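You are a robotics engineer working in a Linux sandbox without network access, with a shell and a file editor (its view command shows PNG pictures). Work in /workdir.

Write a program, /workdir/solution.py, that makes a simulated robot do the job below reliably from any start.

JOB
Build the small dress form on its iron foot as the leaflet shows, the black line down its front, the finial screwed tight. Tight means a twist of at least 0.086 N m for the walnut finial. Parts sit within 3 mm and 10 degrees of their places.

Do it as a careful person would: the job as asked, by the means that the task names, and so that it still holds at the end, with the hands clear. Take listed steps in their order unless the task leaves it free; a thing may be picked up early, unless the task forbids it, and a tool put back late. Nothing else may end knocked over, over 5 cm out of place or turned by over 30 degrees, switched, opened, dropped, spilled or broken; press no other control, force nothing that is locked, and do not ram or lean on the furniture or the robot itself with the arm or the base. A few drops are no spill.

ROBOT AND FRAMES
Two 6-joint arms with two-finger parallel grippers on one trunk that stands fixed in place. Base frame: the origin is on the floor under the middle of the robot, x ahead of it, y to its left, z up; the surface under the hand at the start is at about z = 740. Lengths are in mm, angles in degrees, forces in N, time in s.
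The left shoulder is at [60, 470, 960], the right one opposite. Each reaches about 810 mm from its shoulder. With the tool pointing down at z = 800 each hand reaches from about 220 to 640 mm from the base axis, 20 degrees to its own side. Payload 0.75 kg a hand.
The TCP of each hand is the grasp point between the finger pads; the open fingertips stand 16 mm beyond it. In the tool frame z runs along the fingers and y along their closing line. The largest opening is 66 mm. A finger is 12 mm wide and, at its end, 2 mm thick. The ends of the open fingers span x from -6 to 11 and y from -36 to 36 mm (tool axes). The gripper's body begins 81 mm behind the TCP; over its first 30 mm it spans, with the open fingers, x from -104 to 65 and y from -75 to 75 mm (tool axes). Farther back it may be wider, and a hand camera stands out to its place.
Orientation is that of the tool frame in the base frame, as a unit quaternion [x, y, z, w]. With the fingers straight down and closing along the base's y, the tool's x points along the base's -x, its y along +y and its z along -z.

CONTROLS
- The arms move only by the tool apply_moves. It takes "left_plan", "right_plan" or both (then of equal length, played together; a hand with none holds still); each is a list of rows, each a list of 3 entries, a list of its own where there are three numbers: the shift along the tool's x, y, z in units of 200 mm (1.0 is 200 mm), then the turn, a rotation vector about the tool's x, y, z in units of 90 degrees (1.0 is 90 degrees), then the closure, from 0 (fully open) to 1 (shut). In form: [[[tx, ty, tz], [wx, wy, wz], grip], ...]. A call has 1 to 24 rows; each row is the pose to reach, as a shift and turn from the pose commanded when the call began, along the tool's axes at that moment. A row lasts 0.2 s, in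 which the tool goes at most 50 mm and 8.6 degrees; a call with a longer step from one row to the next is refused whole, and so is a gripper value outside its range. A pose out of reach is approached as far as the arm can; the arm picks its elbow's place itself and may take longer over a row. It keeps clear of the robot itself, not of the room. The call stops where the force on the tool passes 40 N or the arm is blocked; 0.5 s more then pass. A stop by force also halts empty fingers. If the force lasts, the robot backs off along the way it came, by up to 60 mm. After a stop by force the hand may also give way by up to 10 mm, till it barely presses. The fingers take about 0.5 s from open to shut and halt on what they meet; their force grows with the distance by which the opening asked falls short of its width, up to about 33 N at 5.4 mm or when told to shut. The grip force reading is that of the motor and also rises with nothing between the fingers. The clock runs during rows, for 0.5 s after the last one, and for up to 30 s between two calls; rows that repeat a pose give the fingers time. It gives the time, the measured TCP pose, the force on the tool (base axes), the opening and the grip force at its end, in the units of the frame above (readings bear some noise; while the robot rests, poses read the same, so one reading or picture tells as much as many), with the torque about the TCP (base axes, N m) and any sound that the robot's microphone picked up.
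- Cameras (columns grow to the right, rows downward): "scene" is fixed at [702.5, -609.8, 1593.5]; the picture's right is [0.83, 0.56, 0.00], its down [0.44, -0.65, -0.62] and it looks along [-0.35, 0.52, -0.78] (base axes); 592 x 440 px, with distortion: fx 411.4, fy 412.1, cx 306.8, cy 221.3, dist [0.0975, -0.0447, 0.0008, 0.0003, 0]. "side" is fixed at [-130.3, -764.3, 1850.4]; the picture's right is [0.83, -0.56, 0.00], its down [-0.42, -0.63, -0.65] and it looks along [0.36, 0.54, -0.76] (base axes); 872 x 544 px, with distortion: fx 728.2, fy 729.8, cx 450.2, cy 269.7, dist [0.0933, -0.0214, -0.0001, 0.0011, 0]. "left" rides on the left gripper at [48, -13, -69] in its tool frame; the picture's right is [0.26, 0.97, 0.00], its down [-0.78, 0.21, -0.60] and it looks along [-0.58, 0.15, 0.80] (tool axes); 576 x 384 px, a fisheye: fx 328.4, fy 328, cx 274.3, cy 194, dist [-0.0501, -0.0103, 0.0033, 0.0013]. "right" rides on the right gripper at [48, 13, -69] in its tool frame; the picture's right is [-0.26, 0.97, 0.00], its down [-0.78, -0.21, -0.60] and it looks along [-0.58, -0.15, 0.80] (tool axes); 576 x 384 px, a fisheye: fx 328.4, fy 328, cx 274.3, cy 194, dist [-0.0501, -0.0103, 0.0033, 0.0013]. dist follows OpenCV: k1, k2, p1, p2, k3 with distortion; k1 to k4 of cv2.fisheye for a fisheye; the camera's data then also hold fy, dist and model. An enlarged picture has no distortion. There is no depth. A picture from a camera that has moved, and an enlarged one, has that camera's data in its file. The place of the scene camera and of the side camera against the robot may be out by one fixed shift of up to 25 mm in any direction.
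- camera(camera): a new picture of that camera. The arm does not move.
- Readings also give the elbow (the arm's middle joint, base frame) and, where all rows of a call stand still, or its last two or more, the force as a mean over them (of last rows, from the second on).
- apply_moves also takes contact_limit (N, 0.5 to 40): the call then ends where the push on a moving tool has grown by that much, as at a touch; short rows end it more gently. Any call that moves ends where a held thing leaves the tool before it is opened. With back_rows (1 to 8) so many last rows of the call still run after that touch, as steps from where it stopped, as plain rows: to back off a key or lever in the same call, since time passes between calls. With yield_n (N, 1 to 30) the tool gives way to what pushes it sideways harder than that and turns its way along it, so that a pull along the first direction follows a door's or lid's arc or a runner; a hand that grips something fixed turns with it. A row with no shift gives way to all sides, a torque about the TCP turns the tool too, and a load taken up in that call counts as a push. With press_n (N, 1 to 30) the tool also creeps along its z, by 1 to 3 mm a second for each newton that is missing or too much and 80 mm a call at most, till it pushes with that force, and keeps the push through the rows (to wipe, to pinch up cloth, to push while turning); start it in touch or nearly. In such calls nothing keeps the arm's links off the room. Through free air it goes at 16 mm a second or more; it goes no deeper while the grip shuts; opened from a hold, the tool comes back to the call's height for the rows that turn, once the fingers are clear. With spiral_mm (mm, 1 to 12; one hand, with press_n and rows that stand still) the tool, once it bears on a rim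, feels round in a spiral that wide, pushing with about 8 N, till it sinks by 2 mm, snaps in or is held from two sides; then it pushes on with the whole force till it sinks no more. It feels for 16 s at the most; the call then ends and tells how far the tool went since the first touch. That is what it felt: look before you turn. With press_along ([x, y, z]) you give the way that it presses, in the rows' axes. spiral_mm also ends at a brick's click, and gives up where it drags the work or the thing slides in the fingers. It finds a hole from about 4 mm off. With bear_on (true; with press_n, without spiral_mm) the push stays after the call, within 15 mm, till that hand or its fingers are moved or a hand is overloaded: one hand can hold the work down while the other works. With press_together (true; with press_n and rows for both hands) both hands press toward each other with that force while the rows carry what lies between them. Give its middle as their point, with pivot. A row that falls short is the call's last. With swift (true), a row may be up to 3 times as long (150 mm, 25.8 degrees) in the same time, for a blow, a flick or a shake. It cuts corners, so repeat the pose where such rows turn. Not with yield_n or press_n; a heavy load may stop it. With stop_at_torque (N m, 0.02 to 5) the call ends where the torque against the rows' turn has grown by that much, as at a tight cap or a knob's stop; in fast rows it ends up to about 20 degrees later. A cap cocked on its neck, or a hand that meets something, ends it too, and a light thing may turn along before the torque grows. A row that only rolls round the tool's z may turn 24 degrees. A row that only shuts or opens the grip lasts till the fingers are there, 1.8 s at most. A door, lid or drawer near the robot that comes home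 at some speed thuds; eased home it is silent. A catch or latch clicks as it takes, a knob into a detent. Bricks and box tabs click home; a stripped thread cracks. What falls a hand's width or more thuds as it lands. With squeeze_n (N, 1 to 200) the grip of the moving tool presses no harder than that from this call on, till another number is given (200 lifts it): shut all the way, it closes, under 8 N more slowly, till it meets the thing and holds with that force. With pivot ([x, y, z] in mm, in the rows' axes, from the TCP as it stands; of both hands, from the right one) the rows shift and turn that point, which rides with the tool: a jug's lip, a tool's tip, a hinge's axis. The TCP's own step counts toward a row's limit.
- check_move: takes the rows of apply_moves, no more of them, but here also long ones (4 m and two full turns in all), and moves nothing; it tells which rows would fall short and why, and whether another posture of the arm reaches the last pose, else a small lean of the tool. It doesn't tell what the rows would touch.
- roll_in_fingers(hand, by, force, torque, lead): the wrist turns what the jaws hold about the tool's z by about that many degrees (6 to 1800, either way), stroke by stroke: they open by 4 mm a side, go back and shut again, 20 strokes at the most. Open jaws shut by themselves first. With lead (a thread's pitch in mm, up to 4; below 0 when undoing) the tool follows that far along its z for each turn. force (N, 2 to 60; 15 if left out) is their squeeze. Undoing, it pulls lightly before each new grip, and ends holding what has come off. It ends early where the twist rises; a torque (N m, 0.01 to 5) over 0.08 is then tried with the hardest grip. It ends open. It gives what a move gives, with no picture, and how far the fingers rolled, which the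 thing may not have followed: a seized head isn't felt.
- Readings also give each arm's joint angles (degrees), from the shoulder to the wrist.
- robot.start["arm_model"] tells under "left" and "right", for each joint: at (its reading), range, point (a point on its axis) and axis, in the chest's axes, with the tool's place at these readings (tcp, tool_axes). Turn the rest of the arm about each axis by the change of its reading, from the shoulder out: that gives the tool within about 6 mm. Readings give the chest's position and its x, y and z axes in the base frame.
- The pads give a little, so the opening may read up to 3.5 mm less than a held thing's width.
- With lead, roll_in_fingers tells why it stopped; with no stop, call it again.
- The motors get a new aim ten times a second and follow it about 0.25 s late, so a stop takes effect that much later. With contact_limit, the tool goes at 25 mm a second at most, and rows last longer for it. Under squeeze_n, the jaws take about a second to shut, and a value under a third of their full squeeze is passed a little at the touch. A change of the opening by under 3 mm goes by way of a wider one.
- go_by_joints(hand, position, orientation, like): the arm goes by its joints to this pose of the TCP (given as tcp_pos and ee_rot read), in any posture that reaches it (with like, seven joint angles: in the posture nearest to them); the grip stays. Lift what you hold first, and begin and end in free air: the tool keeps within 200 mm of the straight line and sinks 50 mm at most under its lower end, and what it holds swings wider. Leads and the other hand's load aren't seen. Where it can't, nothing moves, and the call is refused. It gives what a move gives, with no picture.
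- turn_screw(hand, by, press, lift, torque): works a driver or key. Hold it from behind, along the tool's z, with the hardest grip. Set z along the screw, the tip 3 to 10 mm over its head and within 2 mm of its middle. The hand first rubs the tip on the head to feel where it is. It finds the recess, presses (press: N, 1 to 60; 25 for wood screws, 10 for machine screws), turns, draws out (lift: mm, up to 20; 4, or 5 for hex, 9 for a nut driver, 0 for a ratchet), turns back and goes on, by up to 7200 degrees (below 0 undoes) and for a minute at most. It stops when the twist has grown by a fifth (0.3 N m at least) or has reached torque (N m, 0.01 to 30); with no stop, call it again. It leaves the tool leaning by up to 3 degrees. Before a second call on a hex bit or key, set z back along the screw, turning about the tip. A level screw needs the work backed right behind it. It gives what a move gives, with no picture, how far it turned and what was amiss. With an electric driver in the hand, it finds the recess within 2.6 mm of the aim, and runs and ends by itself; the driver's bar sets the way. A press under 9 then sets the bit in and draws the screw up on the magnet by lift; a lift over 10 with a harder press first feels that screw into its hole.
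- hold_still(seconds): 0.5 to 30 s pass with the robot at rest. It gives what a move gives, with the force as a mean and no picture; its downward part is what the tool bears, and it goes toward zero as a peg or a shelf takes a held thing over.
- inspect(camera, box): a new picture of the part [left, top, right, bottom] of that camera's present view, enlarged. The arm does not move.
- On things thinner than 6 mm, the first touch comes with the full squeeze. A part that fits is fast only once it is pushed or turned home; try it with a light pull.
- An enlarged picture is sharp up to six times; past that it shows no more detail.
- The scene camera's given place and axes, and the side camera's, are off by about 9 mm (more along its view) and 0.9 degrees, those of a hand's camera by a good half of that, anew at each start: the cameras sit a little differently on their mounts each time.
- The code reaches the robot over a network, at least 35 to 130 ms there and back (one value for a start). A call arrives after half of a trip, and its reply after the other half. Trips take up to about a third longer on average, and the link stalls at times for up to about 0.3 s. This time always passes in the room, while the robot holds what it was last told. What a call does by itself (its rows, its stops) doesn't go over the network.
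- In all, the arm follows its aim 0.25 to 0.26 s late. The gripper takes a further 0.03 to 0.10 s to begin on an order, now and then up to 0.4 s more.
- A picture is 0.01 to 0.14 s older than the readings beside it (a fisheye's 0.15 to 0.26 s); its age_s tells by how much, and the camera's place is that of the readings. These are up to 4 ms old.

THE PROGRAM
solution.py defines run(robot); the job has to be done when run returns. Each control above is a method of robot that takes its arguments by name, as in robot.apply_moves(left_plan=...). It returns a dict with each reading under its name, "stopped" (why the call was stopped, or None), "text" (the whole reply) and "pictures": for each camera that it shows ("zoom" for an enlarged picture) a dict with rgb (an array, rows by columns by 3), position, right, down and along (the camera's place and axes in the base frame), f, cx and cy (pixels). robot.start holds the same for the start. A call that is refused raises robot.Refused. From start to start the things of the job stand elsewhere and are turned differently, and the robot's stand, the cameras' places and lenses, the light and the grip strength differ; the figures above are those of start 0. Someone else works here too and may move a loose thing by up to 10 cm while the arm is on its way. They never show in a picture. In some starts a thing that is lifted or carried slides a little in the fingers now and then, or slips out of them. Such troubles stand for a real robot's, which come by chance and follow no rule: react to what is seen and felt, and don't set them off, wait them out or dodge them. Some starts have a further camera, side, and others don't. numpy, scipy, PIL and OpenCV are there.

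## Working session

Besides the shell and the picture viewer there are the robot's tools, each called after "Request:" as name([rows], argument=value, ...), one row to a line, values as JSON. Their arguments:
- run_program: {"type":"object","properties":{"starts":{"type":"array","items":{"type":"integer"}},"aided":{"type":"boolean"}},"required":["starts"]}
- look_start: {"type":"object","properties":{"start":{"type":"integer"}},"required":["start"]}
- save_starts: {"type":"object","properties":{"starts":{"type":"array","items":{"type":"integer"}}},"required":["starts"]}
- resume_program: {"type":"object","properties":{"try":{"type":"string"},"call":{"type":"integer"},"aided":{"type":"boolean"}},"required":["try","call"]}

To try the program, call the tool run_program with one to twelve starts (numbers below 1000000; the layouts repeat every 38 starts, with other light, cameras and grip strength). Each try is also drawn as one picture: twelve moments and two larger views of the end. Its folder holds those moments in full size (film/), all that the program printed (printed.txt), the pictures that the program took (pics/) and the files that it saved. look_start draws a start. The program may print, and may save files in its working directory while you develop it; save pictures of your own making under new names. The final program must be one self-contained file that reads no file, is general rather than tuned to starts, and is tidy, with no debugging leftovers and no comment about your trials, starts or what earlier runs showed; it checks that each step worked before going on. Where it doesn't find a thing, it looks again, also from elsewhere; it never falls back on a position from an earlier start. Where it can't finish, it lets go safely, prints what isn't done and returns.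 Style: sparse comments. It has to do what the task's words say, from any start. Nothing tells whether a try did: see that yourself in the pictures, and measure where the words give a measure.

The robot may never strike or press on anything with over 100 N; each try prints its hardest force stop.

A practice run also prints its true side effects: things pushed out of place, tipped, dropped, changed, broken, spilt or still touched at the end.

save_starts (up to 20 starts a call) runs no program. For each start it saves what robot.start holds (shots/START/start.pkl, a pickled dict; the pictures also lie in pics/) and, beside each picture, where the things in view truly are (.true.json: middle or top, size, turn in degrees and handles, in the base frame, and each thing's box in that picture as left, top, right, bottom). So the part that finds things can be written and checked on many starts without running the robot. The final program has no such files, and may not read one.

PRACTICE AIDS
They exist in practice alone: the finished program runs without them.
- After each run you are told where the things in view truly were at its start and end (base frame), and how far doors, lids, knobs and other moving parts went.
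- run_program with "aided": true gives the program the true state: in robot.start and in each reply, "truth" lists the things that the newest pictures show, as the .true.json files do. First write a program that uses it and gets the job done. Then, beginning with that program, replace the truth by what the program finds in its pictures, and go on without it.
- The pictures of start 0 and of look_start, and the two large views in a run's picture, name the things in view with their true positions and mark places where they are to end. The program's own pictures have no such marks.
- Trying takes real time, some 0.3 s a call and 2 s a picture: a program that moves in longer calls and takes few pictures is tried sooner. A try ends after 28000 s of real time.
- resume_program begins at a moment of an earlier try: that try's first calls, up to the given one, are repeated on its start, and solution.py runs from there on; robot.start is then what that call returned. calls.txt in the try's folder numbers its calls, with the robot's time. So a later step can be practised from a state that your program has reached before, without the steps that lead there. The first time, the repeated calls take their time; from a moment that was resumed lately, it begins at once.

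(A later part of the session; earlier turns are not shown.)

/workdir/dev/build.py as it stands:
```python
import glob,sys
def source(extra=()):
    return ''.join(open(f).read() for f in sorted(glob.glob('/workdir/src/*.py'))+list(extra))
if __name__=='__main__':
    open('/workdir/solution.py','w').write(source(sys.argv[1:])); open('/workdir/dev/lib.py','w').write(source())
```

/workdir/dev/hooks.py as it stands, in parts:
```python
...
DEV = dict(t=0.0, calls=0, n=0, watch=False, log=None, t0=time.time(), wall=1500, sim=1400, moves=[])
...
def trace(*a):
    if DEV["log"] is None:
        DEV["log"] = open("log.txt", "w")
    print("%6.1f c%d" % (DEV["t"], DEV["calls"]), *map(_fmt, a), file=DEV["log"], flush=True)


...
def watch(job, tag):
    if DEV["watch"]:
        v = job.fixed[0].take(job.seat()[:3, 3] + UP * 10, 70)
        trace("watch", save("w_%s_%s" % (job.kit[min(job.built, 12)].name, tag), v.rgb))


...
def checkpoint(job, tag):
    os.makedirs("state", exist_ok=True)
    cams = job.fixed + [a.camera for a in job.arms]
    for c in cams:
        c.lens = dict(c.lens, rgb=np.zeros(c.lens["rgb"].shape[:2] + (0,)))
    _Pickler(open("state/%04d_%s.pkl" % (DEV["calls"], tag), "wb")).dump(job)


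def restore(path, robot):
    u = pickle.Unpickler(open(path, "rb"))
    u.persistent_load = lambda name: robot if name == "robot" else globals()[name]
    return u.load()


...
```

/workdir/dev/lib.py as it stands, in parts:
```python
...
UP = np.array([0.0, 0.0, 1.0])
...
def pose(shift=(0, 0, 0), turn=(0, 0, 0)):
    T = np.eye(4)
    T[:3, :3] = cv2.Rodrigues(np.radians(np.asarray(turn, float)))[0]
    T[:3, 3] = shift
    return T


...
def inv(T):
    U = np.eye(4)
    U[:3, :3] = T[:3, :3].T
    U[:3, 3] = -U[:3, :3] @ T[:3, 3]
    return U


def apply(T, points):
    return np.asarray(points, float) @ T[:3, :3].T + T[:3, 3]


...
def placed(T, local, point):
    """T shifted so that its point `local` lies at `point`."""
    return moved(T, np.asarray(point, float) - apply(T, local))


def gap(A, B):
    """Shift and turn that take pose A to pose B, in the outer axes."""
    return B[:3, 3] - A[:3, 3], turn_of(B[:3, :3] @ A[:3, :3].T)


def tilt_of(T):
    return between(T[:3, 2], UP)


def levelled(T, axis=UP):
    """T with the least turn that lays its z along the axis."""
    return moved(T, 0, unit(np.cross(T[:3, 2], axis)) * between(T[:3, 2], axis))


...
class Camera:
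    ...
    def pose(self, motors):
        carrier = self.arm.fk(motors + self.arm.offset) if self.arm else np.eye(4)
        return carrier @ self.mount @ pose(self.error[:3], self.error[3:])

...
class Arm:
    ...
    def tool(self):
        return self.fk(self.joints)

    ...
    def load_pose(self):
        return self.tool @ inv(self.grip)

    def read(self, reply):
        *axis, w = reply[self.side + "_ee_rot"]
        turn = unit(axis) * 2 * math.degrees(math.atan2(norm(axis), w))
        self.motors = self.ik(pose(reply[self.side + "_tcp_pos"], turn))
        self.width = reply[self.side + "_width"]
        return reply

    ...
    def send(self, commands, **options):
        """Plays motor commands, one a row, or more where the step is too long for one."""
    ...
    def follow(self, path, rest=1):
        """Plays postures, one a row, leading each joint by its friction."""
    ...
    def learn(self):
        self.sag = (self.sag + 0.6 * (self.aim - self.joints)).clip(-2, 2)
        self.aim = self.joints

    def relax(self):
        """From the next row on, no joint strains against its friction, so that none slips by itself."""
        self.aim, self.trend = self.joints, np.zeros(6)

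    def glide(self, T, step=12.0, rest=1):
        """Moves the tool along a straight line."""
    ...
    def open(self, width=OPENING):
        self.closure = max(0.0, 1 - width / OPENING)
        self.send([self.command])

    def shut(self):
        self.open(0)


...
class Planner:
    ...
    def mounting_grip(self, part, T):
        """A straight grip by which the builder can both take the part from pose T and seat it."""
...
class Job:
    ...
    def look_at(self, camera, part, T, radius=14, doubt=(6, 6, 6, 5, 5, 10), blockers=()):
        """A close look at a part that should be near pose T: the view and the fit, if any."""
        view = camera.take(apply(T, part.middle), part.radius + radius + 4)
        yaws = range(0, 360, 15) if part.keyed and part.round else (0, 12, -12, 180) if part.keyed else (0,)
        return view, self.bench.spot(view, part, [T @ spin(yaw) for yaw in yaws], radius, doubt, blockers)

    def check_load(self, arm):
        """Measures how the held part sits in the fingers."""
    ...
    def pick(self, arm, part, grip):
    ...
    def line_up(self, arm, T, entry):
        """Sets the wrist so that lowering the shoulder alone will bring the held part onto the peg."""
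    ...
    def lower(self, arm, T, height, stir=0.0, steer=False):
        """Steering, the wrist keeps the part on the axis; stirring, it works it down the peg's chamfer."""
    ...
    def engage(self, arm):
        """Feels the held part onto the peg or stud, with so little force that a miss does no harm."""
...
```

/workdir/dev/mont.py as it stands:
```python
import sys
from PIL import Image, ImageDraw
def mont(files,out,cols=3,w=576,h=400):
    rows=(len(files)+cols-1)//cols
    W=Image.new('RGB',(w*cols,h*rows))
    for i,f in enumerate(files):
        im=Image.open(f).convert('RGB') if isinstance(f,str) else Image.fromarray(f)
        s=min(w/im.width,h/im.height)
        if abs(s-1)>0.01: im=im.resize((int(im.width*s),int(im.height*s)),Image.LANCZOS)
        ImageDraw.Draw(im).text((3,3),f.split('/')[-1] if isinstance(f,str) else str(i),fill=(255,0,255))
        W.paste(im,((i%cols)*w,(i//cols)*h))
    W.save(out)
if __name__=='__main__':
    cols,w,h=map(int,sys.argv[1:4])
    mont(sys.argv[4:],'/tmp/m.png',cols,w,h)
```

View /tmp/m.png

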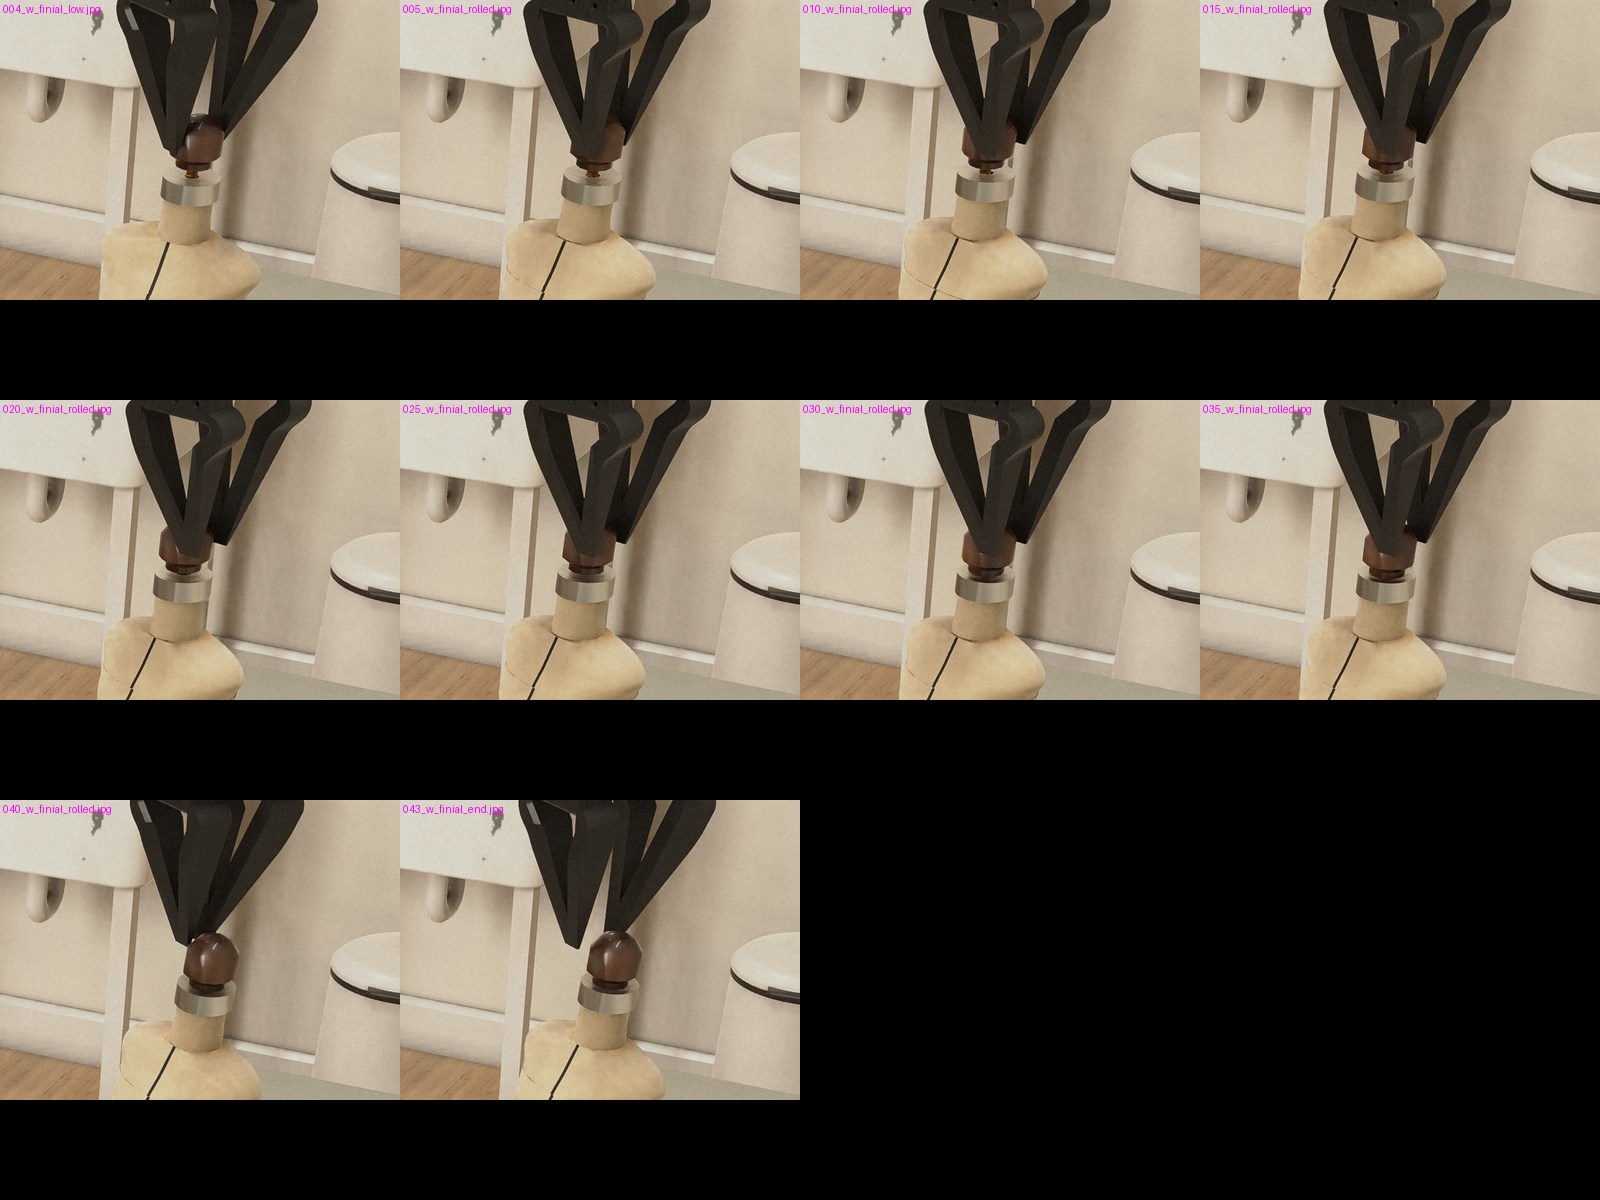

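```bash
cd /workdir; cat > dev/x3.py <<'EOF'
DEV.update(watch=True, wall=800, sim=1e9, keep=False)
def show(arm, r):
    trace("rolled", arm.motors[5], "lag", 10 * (arm.motors - arm.command), "w", arm.width, "F", r[arm.side + "_wrist_force"], "T", r[arm.side + "_wrist_torque"], "g", r[arm.side + "_grip_force"], arm.tool[:3, 3])
def roll(arm, angle, step=22.9, **options):
    n = math.ceil(abs(angle - arm.command[5]) / step)
    path = list(np.linspace(arm.command, np.r_[arm.command[:5], angle], n + 1)[1:])
    k = min(24, int(170 / step))
    for first in range(0, n, k):
        try:
            r = arm.send(path[first:first + k], **options)
        except Trouble as t:
            trace(DEV["last"]["text"], [k for k in DEV["last"]], path[first][5], path[1][5] - path[0][5])
            return False
        show(arm, r)
    arm.aim = arm.joints
    return True
def main(robot):
    job = restore("/workdir/runs/008_start7/state/0526_step.pkl", robot)
    arm = job.plan.builder; part = job.kit[12]
    grip = job.plan.mounting_grip(part, part.pose)
    grip.pose = grip.pose @ pose((1.5, 0, 1))
    job.pick(arm, part, grip)
    seat = job.engage(arm)
    job.lower(arm, seat, 5); job.lower(arm, seat, 3); job.check_load(arm); watch(job, "low")
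    arm.relax(); arm.follow([arm.aim], 0)
    height = 6
    for stroke in range(10):
        free = roll(arm, 150, 22.9 if height > 1.2 else 5, stop_at_torque=0.06)
        if not free:
            break
        arm.open(46)
        roll(arm, -160)
        _, fit = job.look_at(arm.camera, part, arm.load_pose, 10, (4, 4, 4, 2, 2, 6))
        trace("finial in tool", apply(inv(arm.tool), apply(fit.pose, UP * 14)), "to seat", gap(seat, fit.pose)[0])
        T = placed(levelled(arm.load_pose), part.middle, apply(fit.pose, part.middle))
        height = T[2, 3] - seat[2, 3]
        arm.grip = placed(levelled(inv(T) @ arm.tool, -UP), (1, 0, 22.5), (0, 0, 0))
        if tilt_of(arm.load_pose) > 1.5 or abs(gap(T, arm.load_pose)[0][2]) > 1.5:
            arm.glide(T @ arm.grip); arm.learn()
        job.line_up(arm, T, arm.load_pose[2, 3] - T[2, 3])
        trace("centred", *gap(T, arm.load_pose))
        arm.follow([arm.aim], 0)
        arm.shut()
    watch(job, "stopped")
    checkpoint(job, "stopped")
    show(arm, arm.read(robot.hold_still(seconds=1)))
    for k in range(16):
        try:
            show(arm, arm.send([arm.command + [0, 0, 0, 0, 0, 2]] * 2))
        except Trouble:
            break
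        if k % 4 == 3:
            watch(job, "twist")
    for k in range(4):
        show(arm, arm.send([arm.command - [0, 0, 0, 0, 0, 2]] * 2))
    arm.open(46)
    watch(job, "end")
DEV["main"] = main
EOF
python3 dev/build.py dev/hooks.py dev/x3.py
```

```text
(no output)
```

Request:
resume_program(try="008_start7", call=526)

```text
start 7: the program ran to its end; ended at 958 s after 120 calls; force stops 0; side effects: none; picture: runs/012_start7/film.png
truly, at the start (base frame, mm): black iron foot middle [501.0, 62.0, 763.0], turned -9.0 degrees; walnut column middle [453.0, 440.0, 781.0], turned 10.0 degrees; walnut hem plate middle [589.0, 180.0, 760.0], turned 0.0 degrees; linen hem section middle [335.0, -283.0, 765.0], turned 8.0 degrees; linen hip section middle [478.0, 354.0, 765.0], turned -177.0 degrees; linen belly section middle [529.0, -122.0, 765.0], turned 159.0 degrees; linen waist section middle [341.0, 334.0, 765.0], turned 151.0 degrees; linen rib section middle [462.0, -318.0, 763.0], turned -20.0 degrees; linen bust section middle [600.0, 305.0, 765.0], turned 21.0 degrees; linen shoulder section middle [355.0, -82.0, 765.0], turned 170.0 degrees; linen neck middle [474.0, -194.0, 769.0], turned 146.0 degrees; silver neck ring middle [324.0, -195.0, 754.0], turned 66.0 degrees; walnut finial middle [350.0, 143.0, 761.0], turned -94.0 degrees; dress form work board middle [461.0, 84.0, 744.0], turned -94.0 degrees
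truly, at the end (base frame, mm): black iron foot middle [439.0, 234.0, 763.0], turned -10.0 degrees; walnut column middle [439.0, 234.0, 801.0], turned -14.0 degrees; walnut hem plate middle [439.0, 236.0, 835.0], turned -18.0 degrees; linen hem section middle [439.0, 237.0, 853.0], turned -20.0 degrees; linen hip section middle [439.0, 237.0, 877.0], turned -22.0 degrees; linen belly section middle [438.0, 236.0, 901.0], turned -24.0 degrees; linen waist section middle [437.0, 235.0, 925.0], turned -26.0 degrees; linen rib section middle [436.0, 232.0, 949.0], turned -27.0 degrees; linen bust section middle [435.0, 231.0, 973.0], turned -29.0 degrees; linen shoulder section middle [436.0, 234.0, 997.0], turned -31.0 degrees; linen neck middle [437.0, 236.0, 1024.0], turned -34.0 degrees; silver neck ring middle [437.0, 237.0, 1029.0], turned 92.0 degrees; walnut finial middle [437.0, 236.0, 1047.0], turned -131.0 degrees; dress form work board middle [461.0, 84.0, 744.0], turned -94.0 degrees
```

```bash
cd /workdir; grep -v "^right_\|^chest\|^left_elbow" runs/012_start7/log.txt | cut -c1-200; python3 dev/mont.py 4 400 300 runs/012_start7/v/*_w_*.jpg
```

```text
   0.0 c0 == TAKE finial left grip(z15 y311 l0 o49) [335.5  87.  748.9]
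 784.4 c2 look 1 left finial q0.88 s1.00 [ 1.1  1.3 -0.2] [ 0.8 -1.4  1.3]
 789.0 c5 closed w 24.4 [ 1.5  0.4 -0.6] [ 0.2 -0.3 -0.2]
 794.7 c9 look 2 left finial q0.81 s0.67 [ 0.4 -0.3 -0.2] [0.4 0.3 0. ]
 795.9 c10 trim [ 0.3  0.9 -0.2] [-0.1 -0.3 14.5] [ 0.3  0.1 -0.1]
 796.8 c11 trim [ 0.3 -0.7 -0.2] [-1.5  0.5 14.3] [ 0.5  0.4 -0.1]
 799.0 c13 lower 5 0.0 [ 1.6 -0.6  5.1] [ 1.   1.1 -0. ]
 800.5 c14 lower 3 0.0 [ 1.9 -0.7  5. ] [ 1.   1.1 -0. ]
 800.5 c15 look 3 left finial q0.82 s0.67 [ 0.1  0.1 -0.2] [ 0.1  0.5 -0.1]
 800.5 c16 watch 4
 804.5 c18 rolled 149.1 lag [ 0.8  8.1  8.2  0.  -0.2 -8.8] w 24.4 F [-1.3, 0.5, -0.9] T [-0.03, 0.0, 0.05] g 29.6 [ 438.9  230.  1062.5]
 807.6 c20 rolled -4.2 lag [ 0.   8.3  7.9  1.7 -2.6  7.6] w 46.5 F [2.7, -2.2, 1.1] T [0.02, 0.04, -0.02] g 0.0 [ 439.7  229.4 1062.5]
 809.8 c21 rolled -159.5 lag [ 0.6  8.   8.  -0.8  0.5  5.3] w 46.5 F [-1.4, 0.9, -1.3] T [-0.01, -0.04, -0.02] g 0.0 [ 438.5  229.7 1062.7]
 809.8 c22 look 5 left finial q0.84 s1.00 [-2.9  4.  -0.3] [-0.7  0.1 -0.1]
 809.8 c22 finial in tool [-4.3  0.1  9.2] to seat [-0.4  1.4  4.9]
 809.8 c22 trim [2.  4.5 0.3] [ 2.8 -4.2  0.6] [0.5 0.9 0. ]
 810.9 c23 trim [ 1.   0.9 -0. ] [ 0.2 -1.3  1. ] [ 1.3  1.6 -0. ]
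 811.7 c24 centred [0.4 0.3 0.8] [ 1.7  1.5 -0. ]
 816.7 c27 rolled -5.2 lag [ 0.5  6.7  9.6 -0.9 -3.5 -5.7] w 24.6 F [-0.1, 0.4, 0.6] T [-0.07, -0.08, 0.04] g 29.6 [ 435.8  233.2 1063.4]
 818.7 c28 rolled 149.2 lag [ 0.7  8.   7.1 -0.  -1.8 -8.1] w 24.6 F [0.7, -0.3, 0.5] T [-0.05, -0.06, 0.04] g 29.7 [ 436.3  233.4 1063.7]
 821.8 c30 rolled -4.2 lag [ 0.9  7.8  7.3 -0.9  0.8  8.1] w 45.6 F [-0.3, 0.3, -0.4] T [0.0, 0.0, -0.03] g 0.0 [ 435.4  233.8 1063.8]
 823.8 c31 rolled -159.3 lag [ 0.3  7.8  7.3 -0.8 -2.   7.4] w 45.6 F [-0.6, 0.5, -0.1] T [0.03, 0.02, -0.03] g 0.0 [ 436.   232.9 1063.7]
 823.8 c32 look 6 left finial q0.78 s1.00 [-0.9  1.5 -2.5] [ 0.2  0.1 -0.2]
 823.8 c32 finial in tool [-0.6 -0.2 11.1] to seat [-1.   2.6  4. ]
 825.0 c33 trim [ 1.4  0.2 -0.1] [-0.6 -1.3  0.6] [ 0.3 -0.1 -0.1]
 825.8 c34 trim [ 0.9  1.2 -0.1] [ 0.6 -1.4  0.4] [ 0.1 -0.5 -0.1]
 826.7 c35 centred [-0.6 -0.6  0.2] [ 0.4 -0.2  0.1]
 830.6 c38 rolled -5.6 lag [ -0.6   7.7   8.9   0.6  -1.4 -10. ] w 24.9 F [0.6, -0.7, 0.6] T [-0.02, 0.03, 0.05] g 29.6 [ 434.   235.3 1061.6]
 832.8 c39 rolled 149.6 lag [-0.4  8.7  6.8 -0.9  2.1 -3.9] w 24.9 F [-0.1, -0.9, -0.1] T [0.02, -0.01, 0.07] g 29.8 [ 433.5  235.2 1062. ]
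 836.0 c41 rolled -4.4 lag [-0.4  8.1  7.5  1.6 -0.5  6.4] w 45.9 F [0.6, -0.6, 0.6] T [0.07, 0.0, -0.02] g 0.1 [ 434.4  235.6 1062.1]
 838.1 c42 rolled -159.3 lag [-0.8  7.8  7.7  2.4  0.7  7.2] w 45.9 F [0.6, 0.1, -0.7] T [-0.01, 0.02, 0.0] g 0.0 [ 434.   235.9 1062.2]
 838.1 c43 look 7 left finial q0.81 s1.00 [ 0.3 -0.1 -1.8] [ 0.5 -0.5  0.9]
 838.1 c43 finial in tool [ 1.3 -0.  10.3] to seat [-1.2  3.6  3.2]
 839.2 c44 trim [0.7 0.5 0.6] [ 0.  -0.9  0.9] [-0.2 -0.3  0.1]
 840.1 c45 trim [ 0.5 -1.5 -1.2] [-1.5  0.4  0.6] [-0.   0.1 -0.3]
 840.9 c46 centred [ 0.5 -0.7  0.8] [-0.1 -0.5 -0.2]
 846.1 c49 rolled -5.2 lag [-1.1  7.4  7.7 -0.8 -2.3 -6.8] w 24.9 F [0.4, -0.9, -0.6] T [-0.02, 0.02, 0.01] g 30.2 [ 435.   234.9 1061.4]
 848.2 c50 rolled 149.2 lag [-1.   8.2  6.4 -0.4 -0.3 -7.5] w 24.9 F [-0.7, 0.2, -0.3] T [-0.02, -0.04, 0.02] g 30.2 [ 435.   235.2 1061.5]
 851.2 c52 rolled -4.3 lag [-0.9  7.1  8.  -0.  -2.2  7. ] w 45.9 F [0.0, 1.0, -0.6] T [0.04, -0.03, -0.04] g 0.1 [ 435.1  235.3 1061.5]
 853.3 c53 rolled -159.2 lag [-1.1  7.3  7.9  1.6 -0.5  8. ] w 45.9 F [-0.7, 0.9, -1.1] T [0.03, -0.04, -0.01] g 0.1 [ 434.9  236.  1061.3]
 853.3 c54 look 8 left finial q0.88 s1.00 [-0.9 -0.5 -2.2] [ 0.3 -0.1  0.5]
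 853.3 c54 finial in tool [ 1.   1.1 10.7] to seat [-1.5  3.   1.9]
 854.5 c55 trim [0.4 0.5 1.4] [ 0.2 -0.6  0.2] [-0.3  0.   0.4]
 855.4 c56 trim [ 0.2 -0.  -1.1] [-0.1 -0.2  0.1] [-0.2  0.  -0.3]
 855.4 c56 centred [-0.1 -0.2  0.1] [-0.2  0.  -0.3]
 859.3 c59 rolled -5.0 lag [-1.2  7.8  7.4  0.4 -2.  -7.1] w 24.6 F [-1.1, -0.4, 0.0] T [-0.02, -0.04, 0.03] g 29.8 [ 433.9  235.6 1059.2]
 861.3 c60 rolled 149.2 lag [-0.5  8.   7.8 -0.6 -1.5 -7.9] w 24.6 F [-0.1, 0.1, 0.1] T [-0.02, -0.06, 0.01] g 29.8 [ 433.8  235.9 1058.8]
 864.4 c62 rolled -4.2 lag [-0.9  8.3  7.5  2.  -1.   7.7] w 45.6 F [0.1, -1.3, -0.4] T [0.02, 0.03, -0.04] g 0.1 [ 434.1  236.4 1058.8]
 866.4 c63 rolled -159.3 lag [-0.6  8.1  7.5  1.1 -0.7  6.7] w 45.6 F [0.4, -0.3, 1.0] T [-0.01, 0.02, -0.03] g 0.1 [ 433.9  236.4 1058.9]
 866.4 c64 look 9 left finial q0.85 s1.00 [ 1.2 -1.6 -0.5] [-1.   0.7 -1.1]
 866.4 c64 finial in tool [ 2.9 -0.4  9. ] to seat [-0.7  2.3  1.2]
 866.4 c64 trim [-0.4 -1.8 -0. ] [-1.4  1.4  0.5] [0.1 0.2 0. ]
 867.5 c65 trim [ 0.4 -1.2  0. ] [-1.3  0.4  0.9] [-0.2  0.2 -0. ]
 868.3 c66 centred [-0.3 -0.1  0.7] [-0.2 -0.2 -0.3]
 877.8 c69 rolled -39.7 lag [-1.3  8.   6.2  0.6 -0.6 -3.7] w 24.4 F [1.3, -0.2, 0.5] T [0.02, 0.1, 0.04] g 29.5 [ 435.5  234.8 1059.3]
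 883.2 c70 rolled 79.7 lag [-0.7  7.4  7.2  0.7 -2.5 -5.9] w 24.4 F [2.0, -0.7, 1.5] T [0.03, 0.03, 0.01] g 30.2 [ 436.   235.1 1059.2]
 886.6 c71 rolled 149.7 lag [-1.   7.   7.9  0.4 -0.9 -3.4] w 24.4 F [-0.4, -0.2, 0.2] T [0.01, -0.03, 0.02] g 29.9 [ 435.1  235.2 1059.2]
 889.5 c73 rolled -4.3 lag [-0.5  6.8  8.3  0.4  0.2  7.2] w 46.5 F [-0.5, -0.1, -0.6] T [0.01, 0.02, 0.02] g 0.1 [ 434.9  235.9 1059.1]
 891.6 c74 rolled -159.1 lag [-0.9  6.9  8.   0.9  0.2  8.8] w 46.5 F [-0.4, 0.8, -0.2] T [-0.04, -0.01, -0.02] g 0.1 [ 434.9  235.7 1059.2]
 891.6 c75 look 10 left finial q0.78 s1.00 [-0.8 -0.2 -1.8] [-0.2  0.2 -0. ]
 891.6 c75 finial in tool [ 0.7  0.8 10.3] to seat [-1.5  2.9  0.2]
 892.8 c76 trim [-0.6 -0.4  0.4] [-0.1  0.7 -0. ] [0.2 0.  0.1]
 893.7 c77 trim [ 0.3 -0.  -0.1] [-0.1 -0.2 -0.3] [ 0.1 -0.  -0. ]
 893.7 c77 centred [-0.1 -0.2 -0.3] [ 0.1 -0.  -0. ]
 902.4 c80 rolled -39.4 lag [-0.8  6.3  9.1 -0.6 -2.1 -3.3] w 24.9 F [0.4, -0.8, 0.6] T [0.07, 0.03, 0.06] g 29.9 [ 433.4  235.1 1057.5]
 907.8 c81 rolled 80.1 lag [-0.3  7.4  8.3  0.4 -2.3 -2.5] w 24.9 F [0.6, -1.1, 0.5] T [0.01, -0.01, 0.04] g 30.3 [ 434.2  235.4 1057.1]
 911.2 c82 rolled 149.8 lag [-0.4  8.2  7.1 -0.4  2.7 -1.7] w 24.9 F [-1.6, 0.7, 0.0] T [-0.02, -0.03, 0.04] g 30.1 [ 433.   235.8 1057.2]
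 914.3 c84 rolled -4.4 lag [-0.8  7.4  7.6  2.3 -1.4  5.7] w 45.9 F [1.2, -0.4, -0.1] T [-0.01, 0.01, -0.04] g 0.0 [ 434.3  235.7 1057.5]
 916.4 c85 rolled -159.4 lag [-0.9  7.5  7.6  2.2 -3.3  6.5] w 45.9 F [1.1, -0.8, 0.4] T [-0.03, 0.01, -0.02] g 0.1 [ 434.8  235.2 1057.4]
 916.4 c86 look 11 left finial q0.78 s1.00 [-1.3  0.4 -0.8] [-0.1  0.4  0.5]
 916.4 c86 finial in tool [-0.   0.7  9.3] to seat [-2.   3.1 -0.5]
 916.4 c86 trim [-0.3  1.3 -0. ] [ 1.2 -0.5  0.8] [-0.1 -0.2  0. ]
 917.4 c87 trim [-0.1  0.8 -0.6] [ 0.8 -0.3  0.8] [-0.2 -0.1 -0.2]
 918.2 c88 centred [0.2 0.1 0.7] [ 0.   0.1 -0.3]
 926.8 c91 rolled -40.0 lag [-1.5  7.7  7.2  0.8  1.8 -5.6] w 24.9 F [-1.0, 0.9, 0.3] T [-0.01, -0.09, 0.03] g 30.4 [ 431.8  235.8 1057.6]
 933.4 c92 STOPPED apply_moves stopped in row 21 (left hand): the torque grew by the amount asked; the commanded pose is now the measured one
 933.4 c92 time: 933.4
left_tcp_pos: [439.6, 232.7, 1057.8]
left_ee_rot: [0.739, 0.672, 0.039, 0.006]
left_wrist_force: [1.7, -1.3, 1.1]
left_wrist_torque: [0.1, 0.03, 0.07]
left_width: 24.9
left_grip_force: 29.7
left_joint angles: [33.9, 16.6, 0.0, 68.4, -4.3, 93.4, -61.9]
left joints allow a turn about the tool's z of: [110.0, -230.0]
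stopped in row 21 (left hand): the torque grew by the amount asked; the commanded pose is now the measured one ['stopped', 'text', 'time', 'left_tcp_pos', 'left_ee_rot', 'left_wrist_force', 'left_wris
 933.4 c93 watch 12
 935.1 c94 rolled 61.9 lag [-0.   0.2 -0.1  0.2  1.   0.8] w 24.9 F [0.3, 0.4, 0.3] T [-0.01, -0.04, 0.11] g 30.2 [ 433.4  235.8 1057.3]
 936.2 c95 rolled 63.4 lag [-0.2  0.5 -0.5  0.4  1.7 -4.6] w 24.9 F [0.6, -0.1, 0.2] T [0.01, -0.01, 0.14] g 29.6 [ 433.3  235.8 1057.3]
 937.2 c96 rolled 65.3 lag [-0.1  0.7 -0.8  0.4  2.2 -5.8] w 24.9 F [0.8, -0.1, 0.2] T [0.01, 0.0, 0.18] g 30.1 [ 433.3  235.9 1057.3]
 938.3 c97 rolled 67.2 lag [-0.1  0.7 -0.8  0.4  2.6 -6.3] w 24.9 F [-0.6, 0.9, -0.5] T [0.01, -0.02, 0.18] g 29.6 [ 433.2  236.  1057.3]
 939.3 c98 rolled 69.3 lag [-0.1  0.5 -0.9  0.5  3.3 -5.9] w 24.9 F [0.3, -0.3, -0.4] T [0.03, 0.02, 0.17] g 30.2 [ 433.   236.1 1057.5]
 939.3 c99 watch 13
 940.5 c100 rolled 71.4 lag [ 0.3  1.  -1.8 -0.5  4.2 -5.1] w 24.9 F [0.7, -0.3, 0.4] T [0.03, -0.01, 0.18] g 29.5 [ 433.   236.  1057.5]
 941.6 c101 rolled 73.0 lag [-0.2  1.1 -1.8  0.8  4.3 -8.3] w 24.9 F [-0.1, -0.2, 0.1] T [0.02, -0.07, 0.19] g 29.9 [ 433.   236.1 1057.5]
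 942.6 c102 rolled 75.1 lag [-0.   0.4 -0.5  0.5  3.  -7.8] w 24.9 F [0.7, -0.1, 0.0] T [0.04, -0.02, 0.17] g 29.8 [ 433.   236.2 1057.4]
 943.6 c103 rolled 77.0 lag [ 0.   0.5 -0.8  0.7  3.5 -8.7] w 24.9 F [-0.2, 0.6, -0.2] T [-0.05, -0.07, 0.21] g 30.1 [ 433.   236.3 1057.4]
 943.6 c104 watch 14
 944.8 c105 rolled 79.3 lag [ 0.4  0.5 -0.9 -0.2  4.2 -6.1] w 24.9 F [0.7, 1.2, 0.0] T [0.0, 0.04, 0.24] g 30.0 [ 432.8  236.3 1057.4]
 945.9 c106 rolled 81.1 lag [ 0.1  0.5 -0.6  0.5  5.4 -7.2] w 24.9 F [-1.2, 0.2, 0.0] T [-0.03, -0.04, 0.22] g 29.3 [ 432.3  236.6 1057.3]
 946.9 c107 rolled 83.1 lag [ 0.4  0.8 -1.   1.9  2.7 -7.7] w 24.9 F [1.8, -1.2, 0.3] T [0.02, -0.01, 0.21] g 30.4 [ 433.6  236.7 1057.2]
 947.9 c108 rolled 85.0 lag [ 0.7  1.  -1.2  1.1  3.6 -9. ] w 24.9 F [-0.1, -0.6, -0.8] T [0.0, -0.08, 0.21] g 29.8 [ 433.4  236.8 1057.3]
 947.9 c109 watch 15
 949.1 c110 rolled 87.1 lag [ 0.2 -0.1  0.4  2.4  2.8 -7.8] w 24.4 F [-0.5, 1.1, -0.2] T [-0.02, -0.03, 0.11] g 28.8 [ 433.1  237.  1057.2]
 950.2 c111 rolled 89.1 lag [ 0.5  0.7 -1.1  1.2  5.8 -8. ] w 24.4 F [-1.0, 0.5, -0.6] T [-0.03, -0.05, 0.15] g 28.3 [ 432.6  237.  1057.4]
 951.2 c112 rolled 91.3 lag [ 0.5  0.2 -0.4 -0.2  2.8 -5.6] w 24.4 F [0.9, -0.8, -0.3] T [0.04, 0.01, 0.14] g 28.4 [ 433.1  236.2 1057.4]
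 952.2 c113 rolled 93.5 lag [ 0.8  0.5 -0.9 -0.9  3.7 -3.7] w 24.4 F [0.5, -0.2, 0.0] T [-0.01, 0.01, 0.21] g 28.4 [ 433.   236.3 1057.4]
 952.2 c114 watch 16
 953.5 c115 rolled 92.1 lag [ 0.7  0.4 -0.6 -0.3  2.5  2.3] w 24.4 F [0.7, 0.8, -0.1] T [0.03, 0.0, 0.09] g 27.9 [ 433.3  236.2 1057.4]
 954.6 c116 rolled 90.1 lag [ 0.6  0.6 -0.8 -0.1  3.2  2.7] w 24.4 F [1.0, -1.2, 0.7] T [0.06, 0.03, 0.05] g 28.0 [ 433.2  236.3 1057.3]
 955.6 c117 rolled 88.2 lag [ 0.8 -0.2  0.5 -0.4  2.4  3.4] w 24.4 F [-1.0, 1.0, 0.2] T [0.0, 0.01, 0.06] g 28.4 [ 433.   236.5 1057.3]
 956.6 c118 rolled 86.2 lag [ 0.7  0.3 -0.6 -0.1  3.6  3.3] w 24.4 F [-0.8, 0.9, -0.5] T [0.03, 0.0, 0.01] g 28.4 [ 433.   236.5 1057.4]
 957.7 c120 watch 17
 957.7 c120 END cpu 2 wall 496
```

View /tmp/m.png

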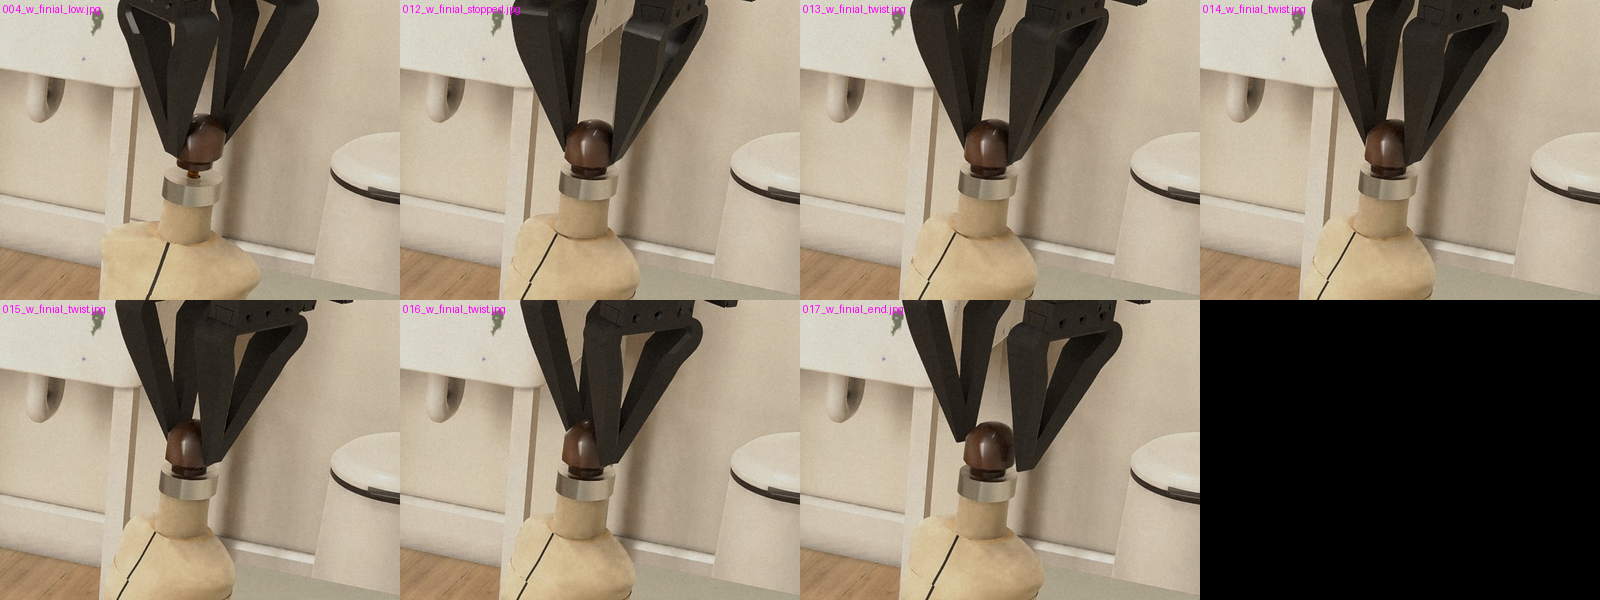

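View /workdir/runs/012_start7/film.png

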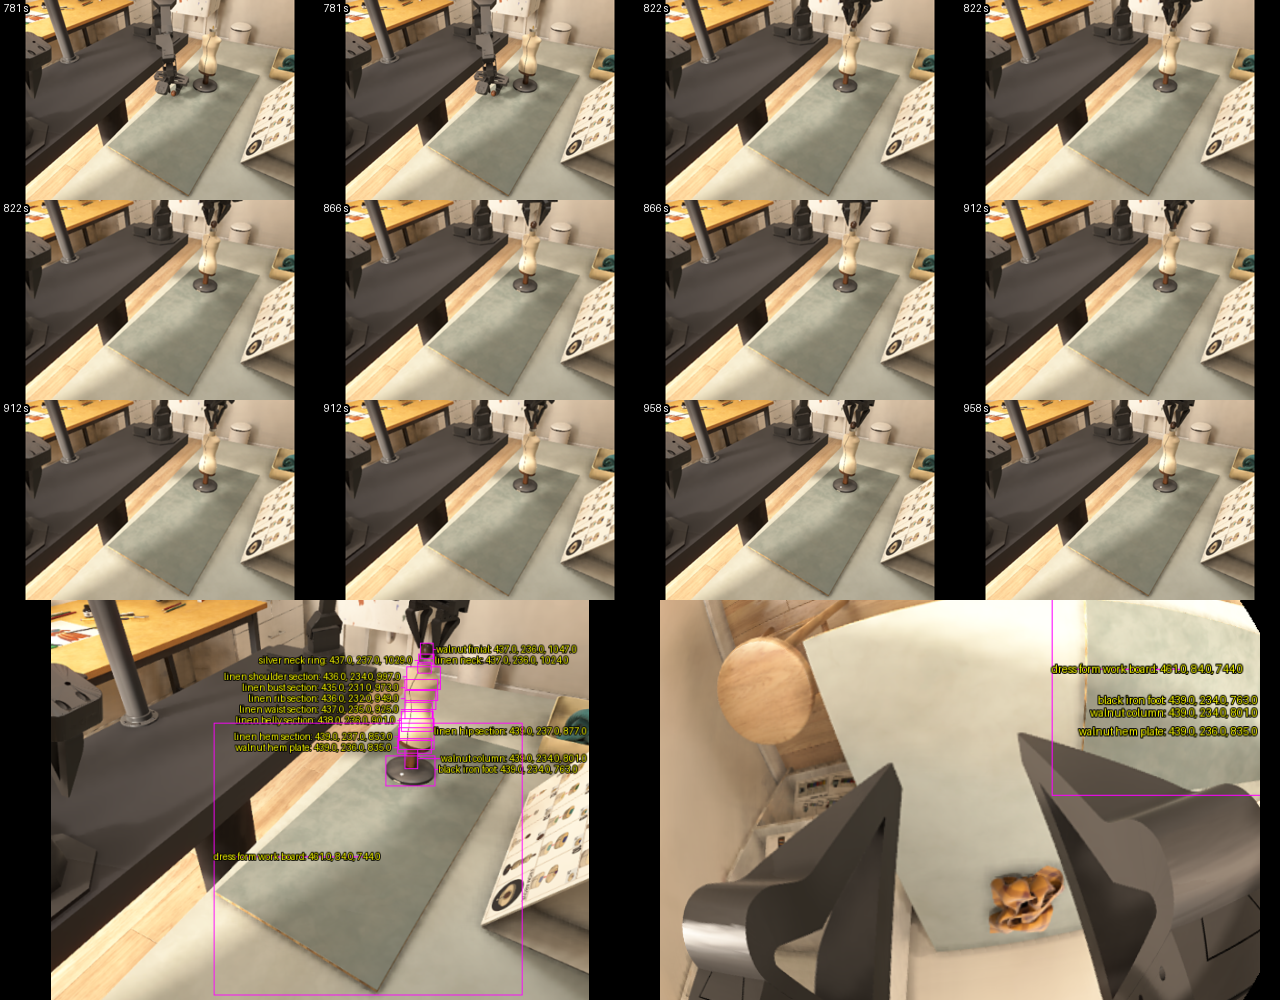

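```bash
cd /workdir; ls start0 start0/pics shots/7 shots/7/pics runs/012_start7/film; python3 -c "
import json;d=json.load(open('shots/7/pics/000_scene.true.json'));print(json.dumps(d)[:2500])"
```

```text
runs/012_start7/film:
00_781s.png
01_781s.png
02_822s.png
03_822s.png
04_822s.png
05_866s.png
06_866s.png
07_912s.png
08_912s.png
09_912s.png
10_958s.png
11_958s.png

shots/7:
pics
start.pkl

shots/7/pics:
000_left.json
000_left.png
000_left.true.json
000_right.json
000_right.png
000_right.true.json
000_scene.json
000_scene.png
000_scene.true.json
000_side.json
000_side.png
000_side.true.json

start0:
pics

start0/pics:
000_left.json
000_left.png
000_right.json
000_right.png
000_scene.json
000_scene.png
000_side.json
000_side.png
{"time_s": 0.0, "things": [{"name": "black iron foot", "centre": [501.0, 62.0, 763.0], "size": [120.0, 120.0, 29.0], "yaw": -9.0, "tilt": 0, "foot_top_z": [749.0, 778.0], "box": [362, 219, 426, 262]}, {"name": "walnut column", "centre": [453.0, 440.0, 781.0], "size": [27.0, 27.0, 64.0], "yaw": 10.0, "tilt": 0, "foot_top_z": [749.0, 813.0], "box": [424, 126, 439, 152]}, {"name": "walnut hem plate", "centre": [589.0, 180.0, 760.0], "size": [84.0, 53.0, 22.0], "yaw": 0.0, "tilt": 0, "foot_top_z": [749.0, 771.0], "box": [434, 207, 478, 231]}, {"name": "linen hem section", "centre": [335.0, -283.0, 765.0], "size": [88.0, 56.0, 33.0], "yaw": 8.0, "tilt": 0, "foot_top_z": [749.0, 782.0], "box": [187, 307, 243, 349]}, {"name": "linen hip section", "centre": [478.0, 354.0, 765.0], "size": [88.0, 56.0, 33.0], "yaw": -177.0, "tilt": 0, "foot_top_z": [749.0, 782.0], "box": [410, 152, 448, 175]}, {"name": "linen belly section", "centre": [529.0, -122.0, 765.0], "size": [80.0, 52.0, 33.0], "yaw": 159.0, "tilt": 0, "foot_top_z": [749.0, 782.0], "box": [348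, 287, 391, 327]}, {"name": "linen waist section", "centre": [341.0, 334.0, 765.0], "size": [63.0, 44.0, 33.0], "yaw": 151.0, "tilt": 0, "foot_top_z": [749.0, 782.0], "box": [361, 144, 384, 164]}, {"name": "linen rib section", "centre": [462.0, -318.0, 763.0], "size": [72.0, 52.0, 33.0], "yaw": -20.0, "tilt": 20, "foot_top_z": [735.0, 790.0], "box": [250, 354, 295, 402]}, {"name": "linen bust section", "centre": [600.0, 305.0, 765.0], "size": [79.0, 56.0, 33.0], "yaw": 21.0, "tilt": 0, "foot_top_z": [749.0, 782.0], "box": [458, 176, 497, 199]}, {"name": "linen shoulder section", "centre": [355.0, -82.0, 765.0], "size": [90.0, 50.0, 33.0], "yaw": 170.0, "tilt": 0, "foot_top_z": [749.0, 782.0], "box": [271, 243, 313, 273]}, {"name": "linen neck", "centre": [474.0, -194.0, 769.0], "size": [27.0, 27.0, 40.0], "yaw": 146.0, "tilt": 0, "foot_top_z": [749.0, 789.0], "box": [312, 310, 329, 334]}, {"name": "silver neck ring", "centre": [324.0, -195.0, 754.0], "size": [29.0, 29.0, 10.0], "yaw": 66.0, "tilt": 0, "foot_top_z": [749.0, 759.0], "box": [235, 283, 252, 301]}, {"name": "walnut finial", "centre": [350.0, 143.0, 761.0], "size": [26.0, 26.0, 25.0], "yaw": -94.0, "tilt": 0, "foot_top_z": [749.0, 774.0], "box": [335, 188, 348, 201]}, {"name": "dress form work board", "centre": [461.0, 84.0, 744.0], "size": [780.0, 330.0, 9.0], "yaw": -94.0, "tilt": 0, "foot_top_z": [740.0, 749.0], "box": [179, 130, 518, 434]}]}
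```

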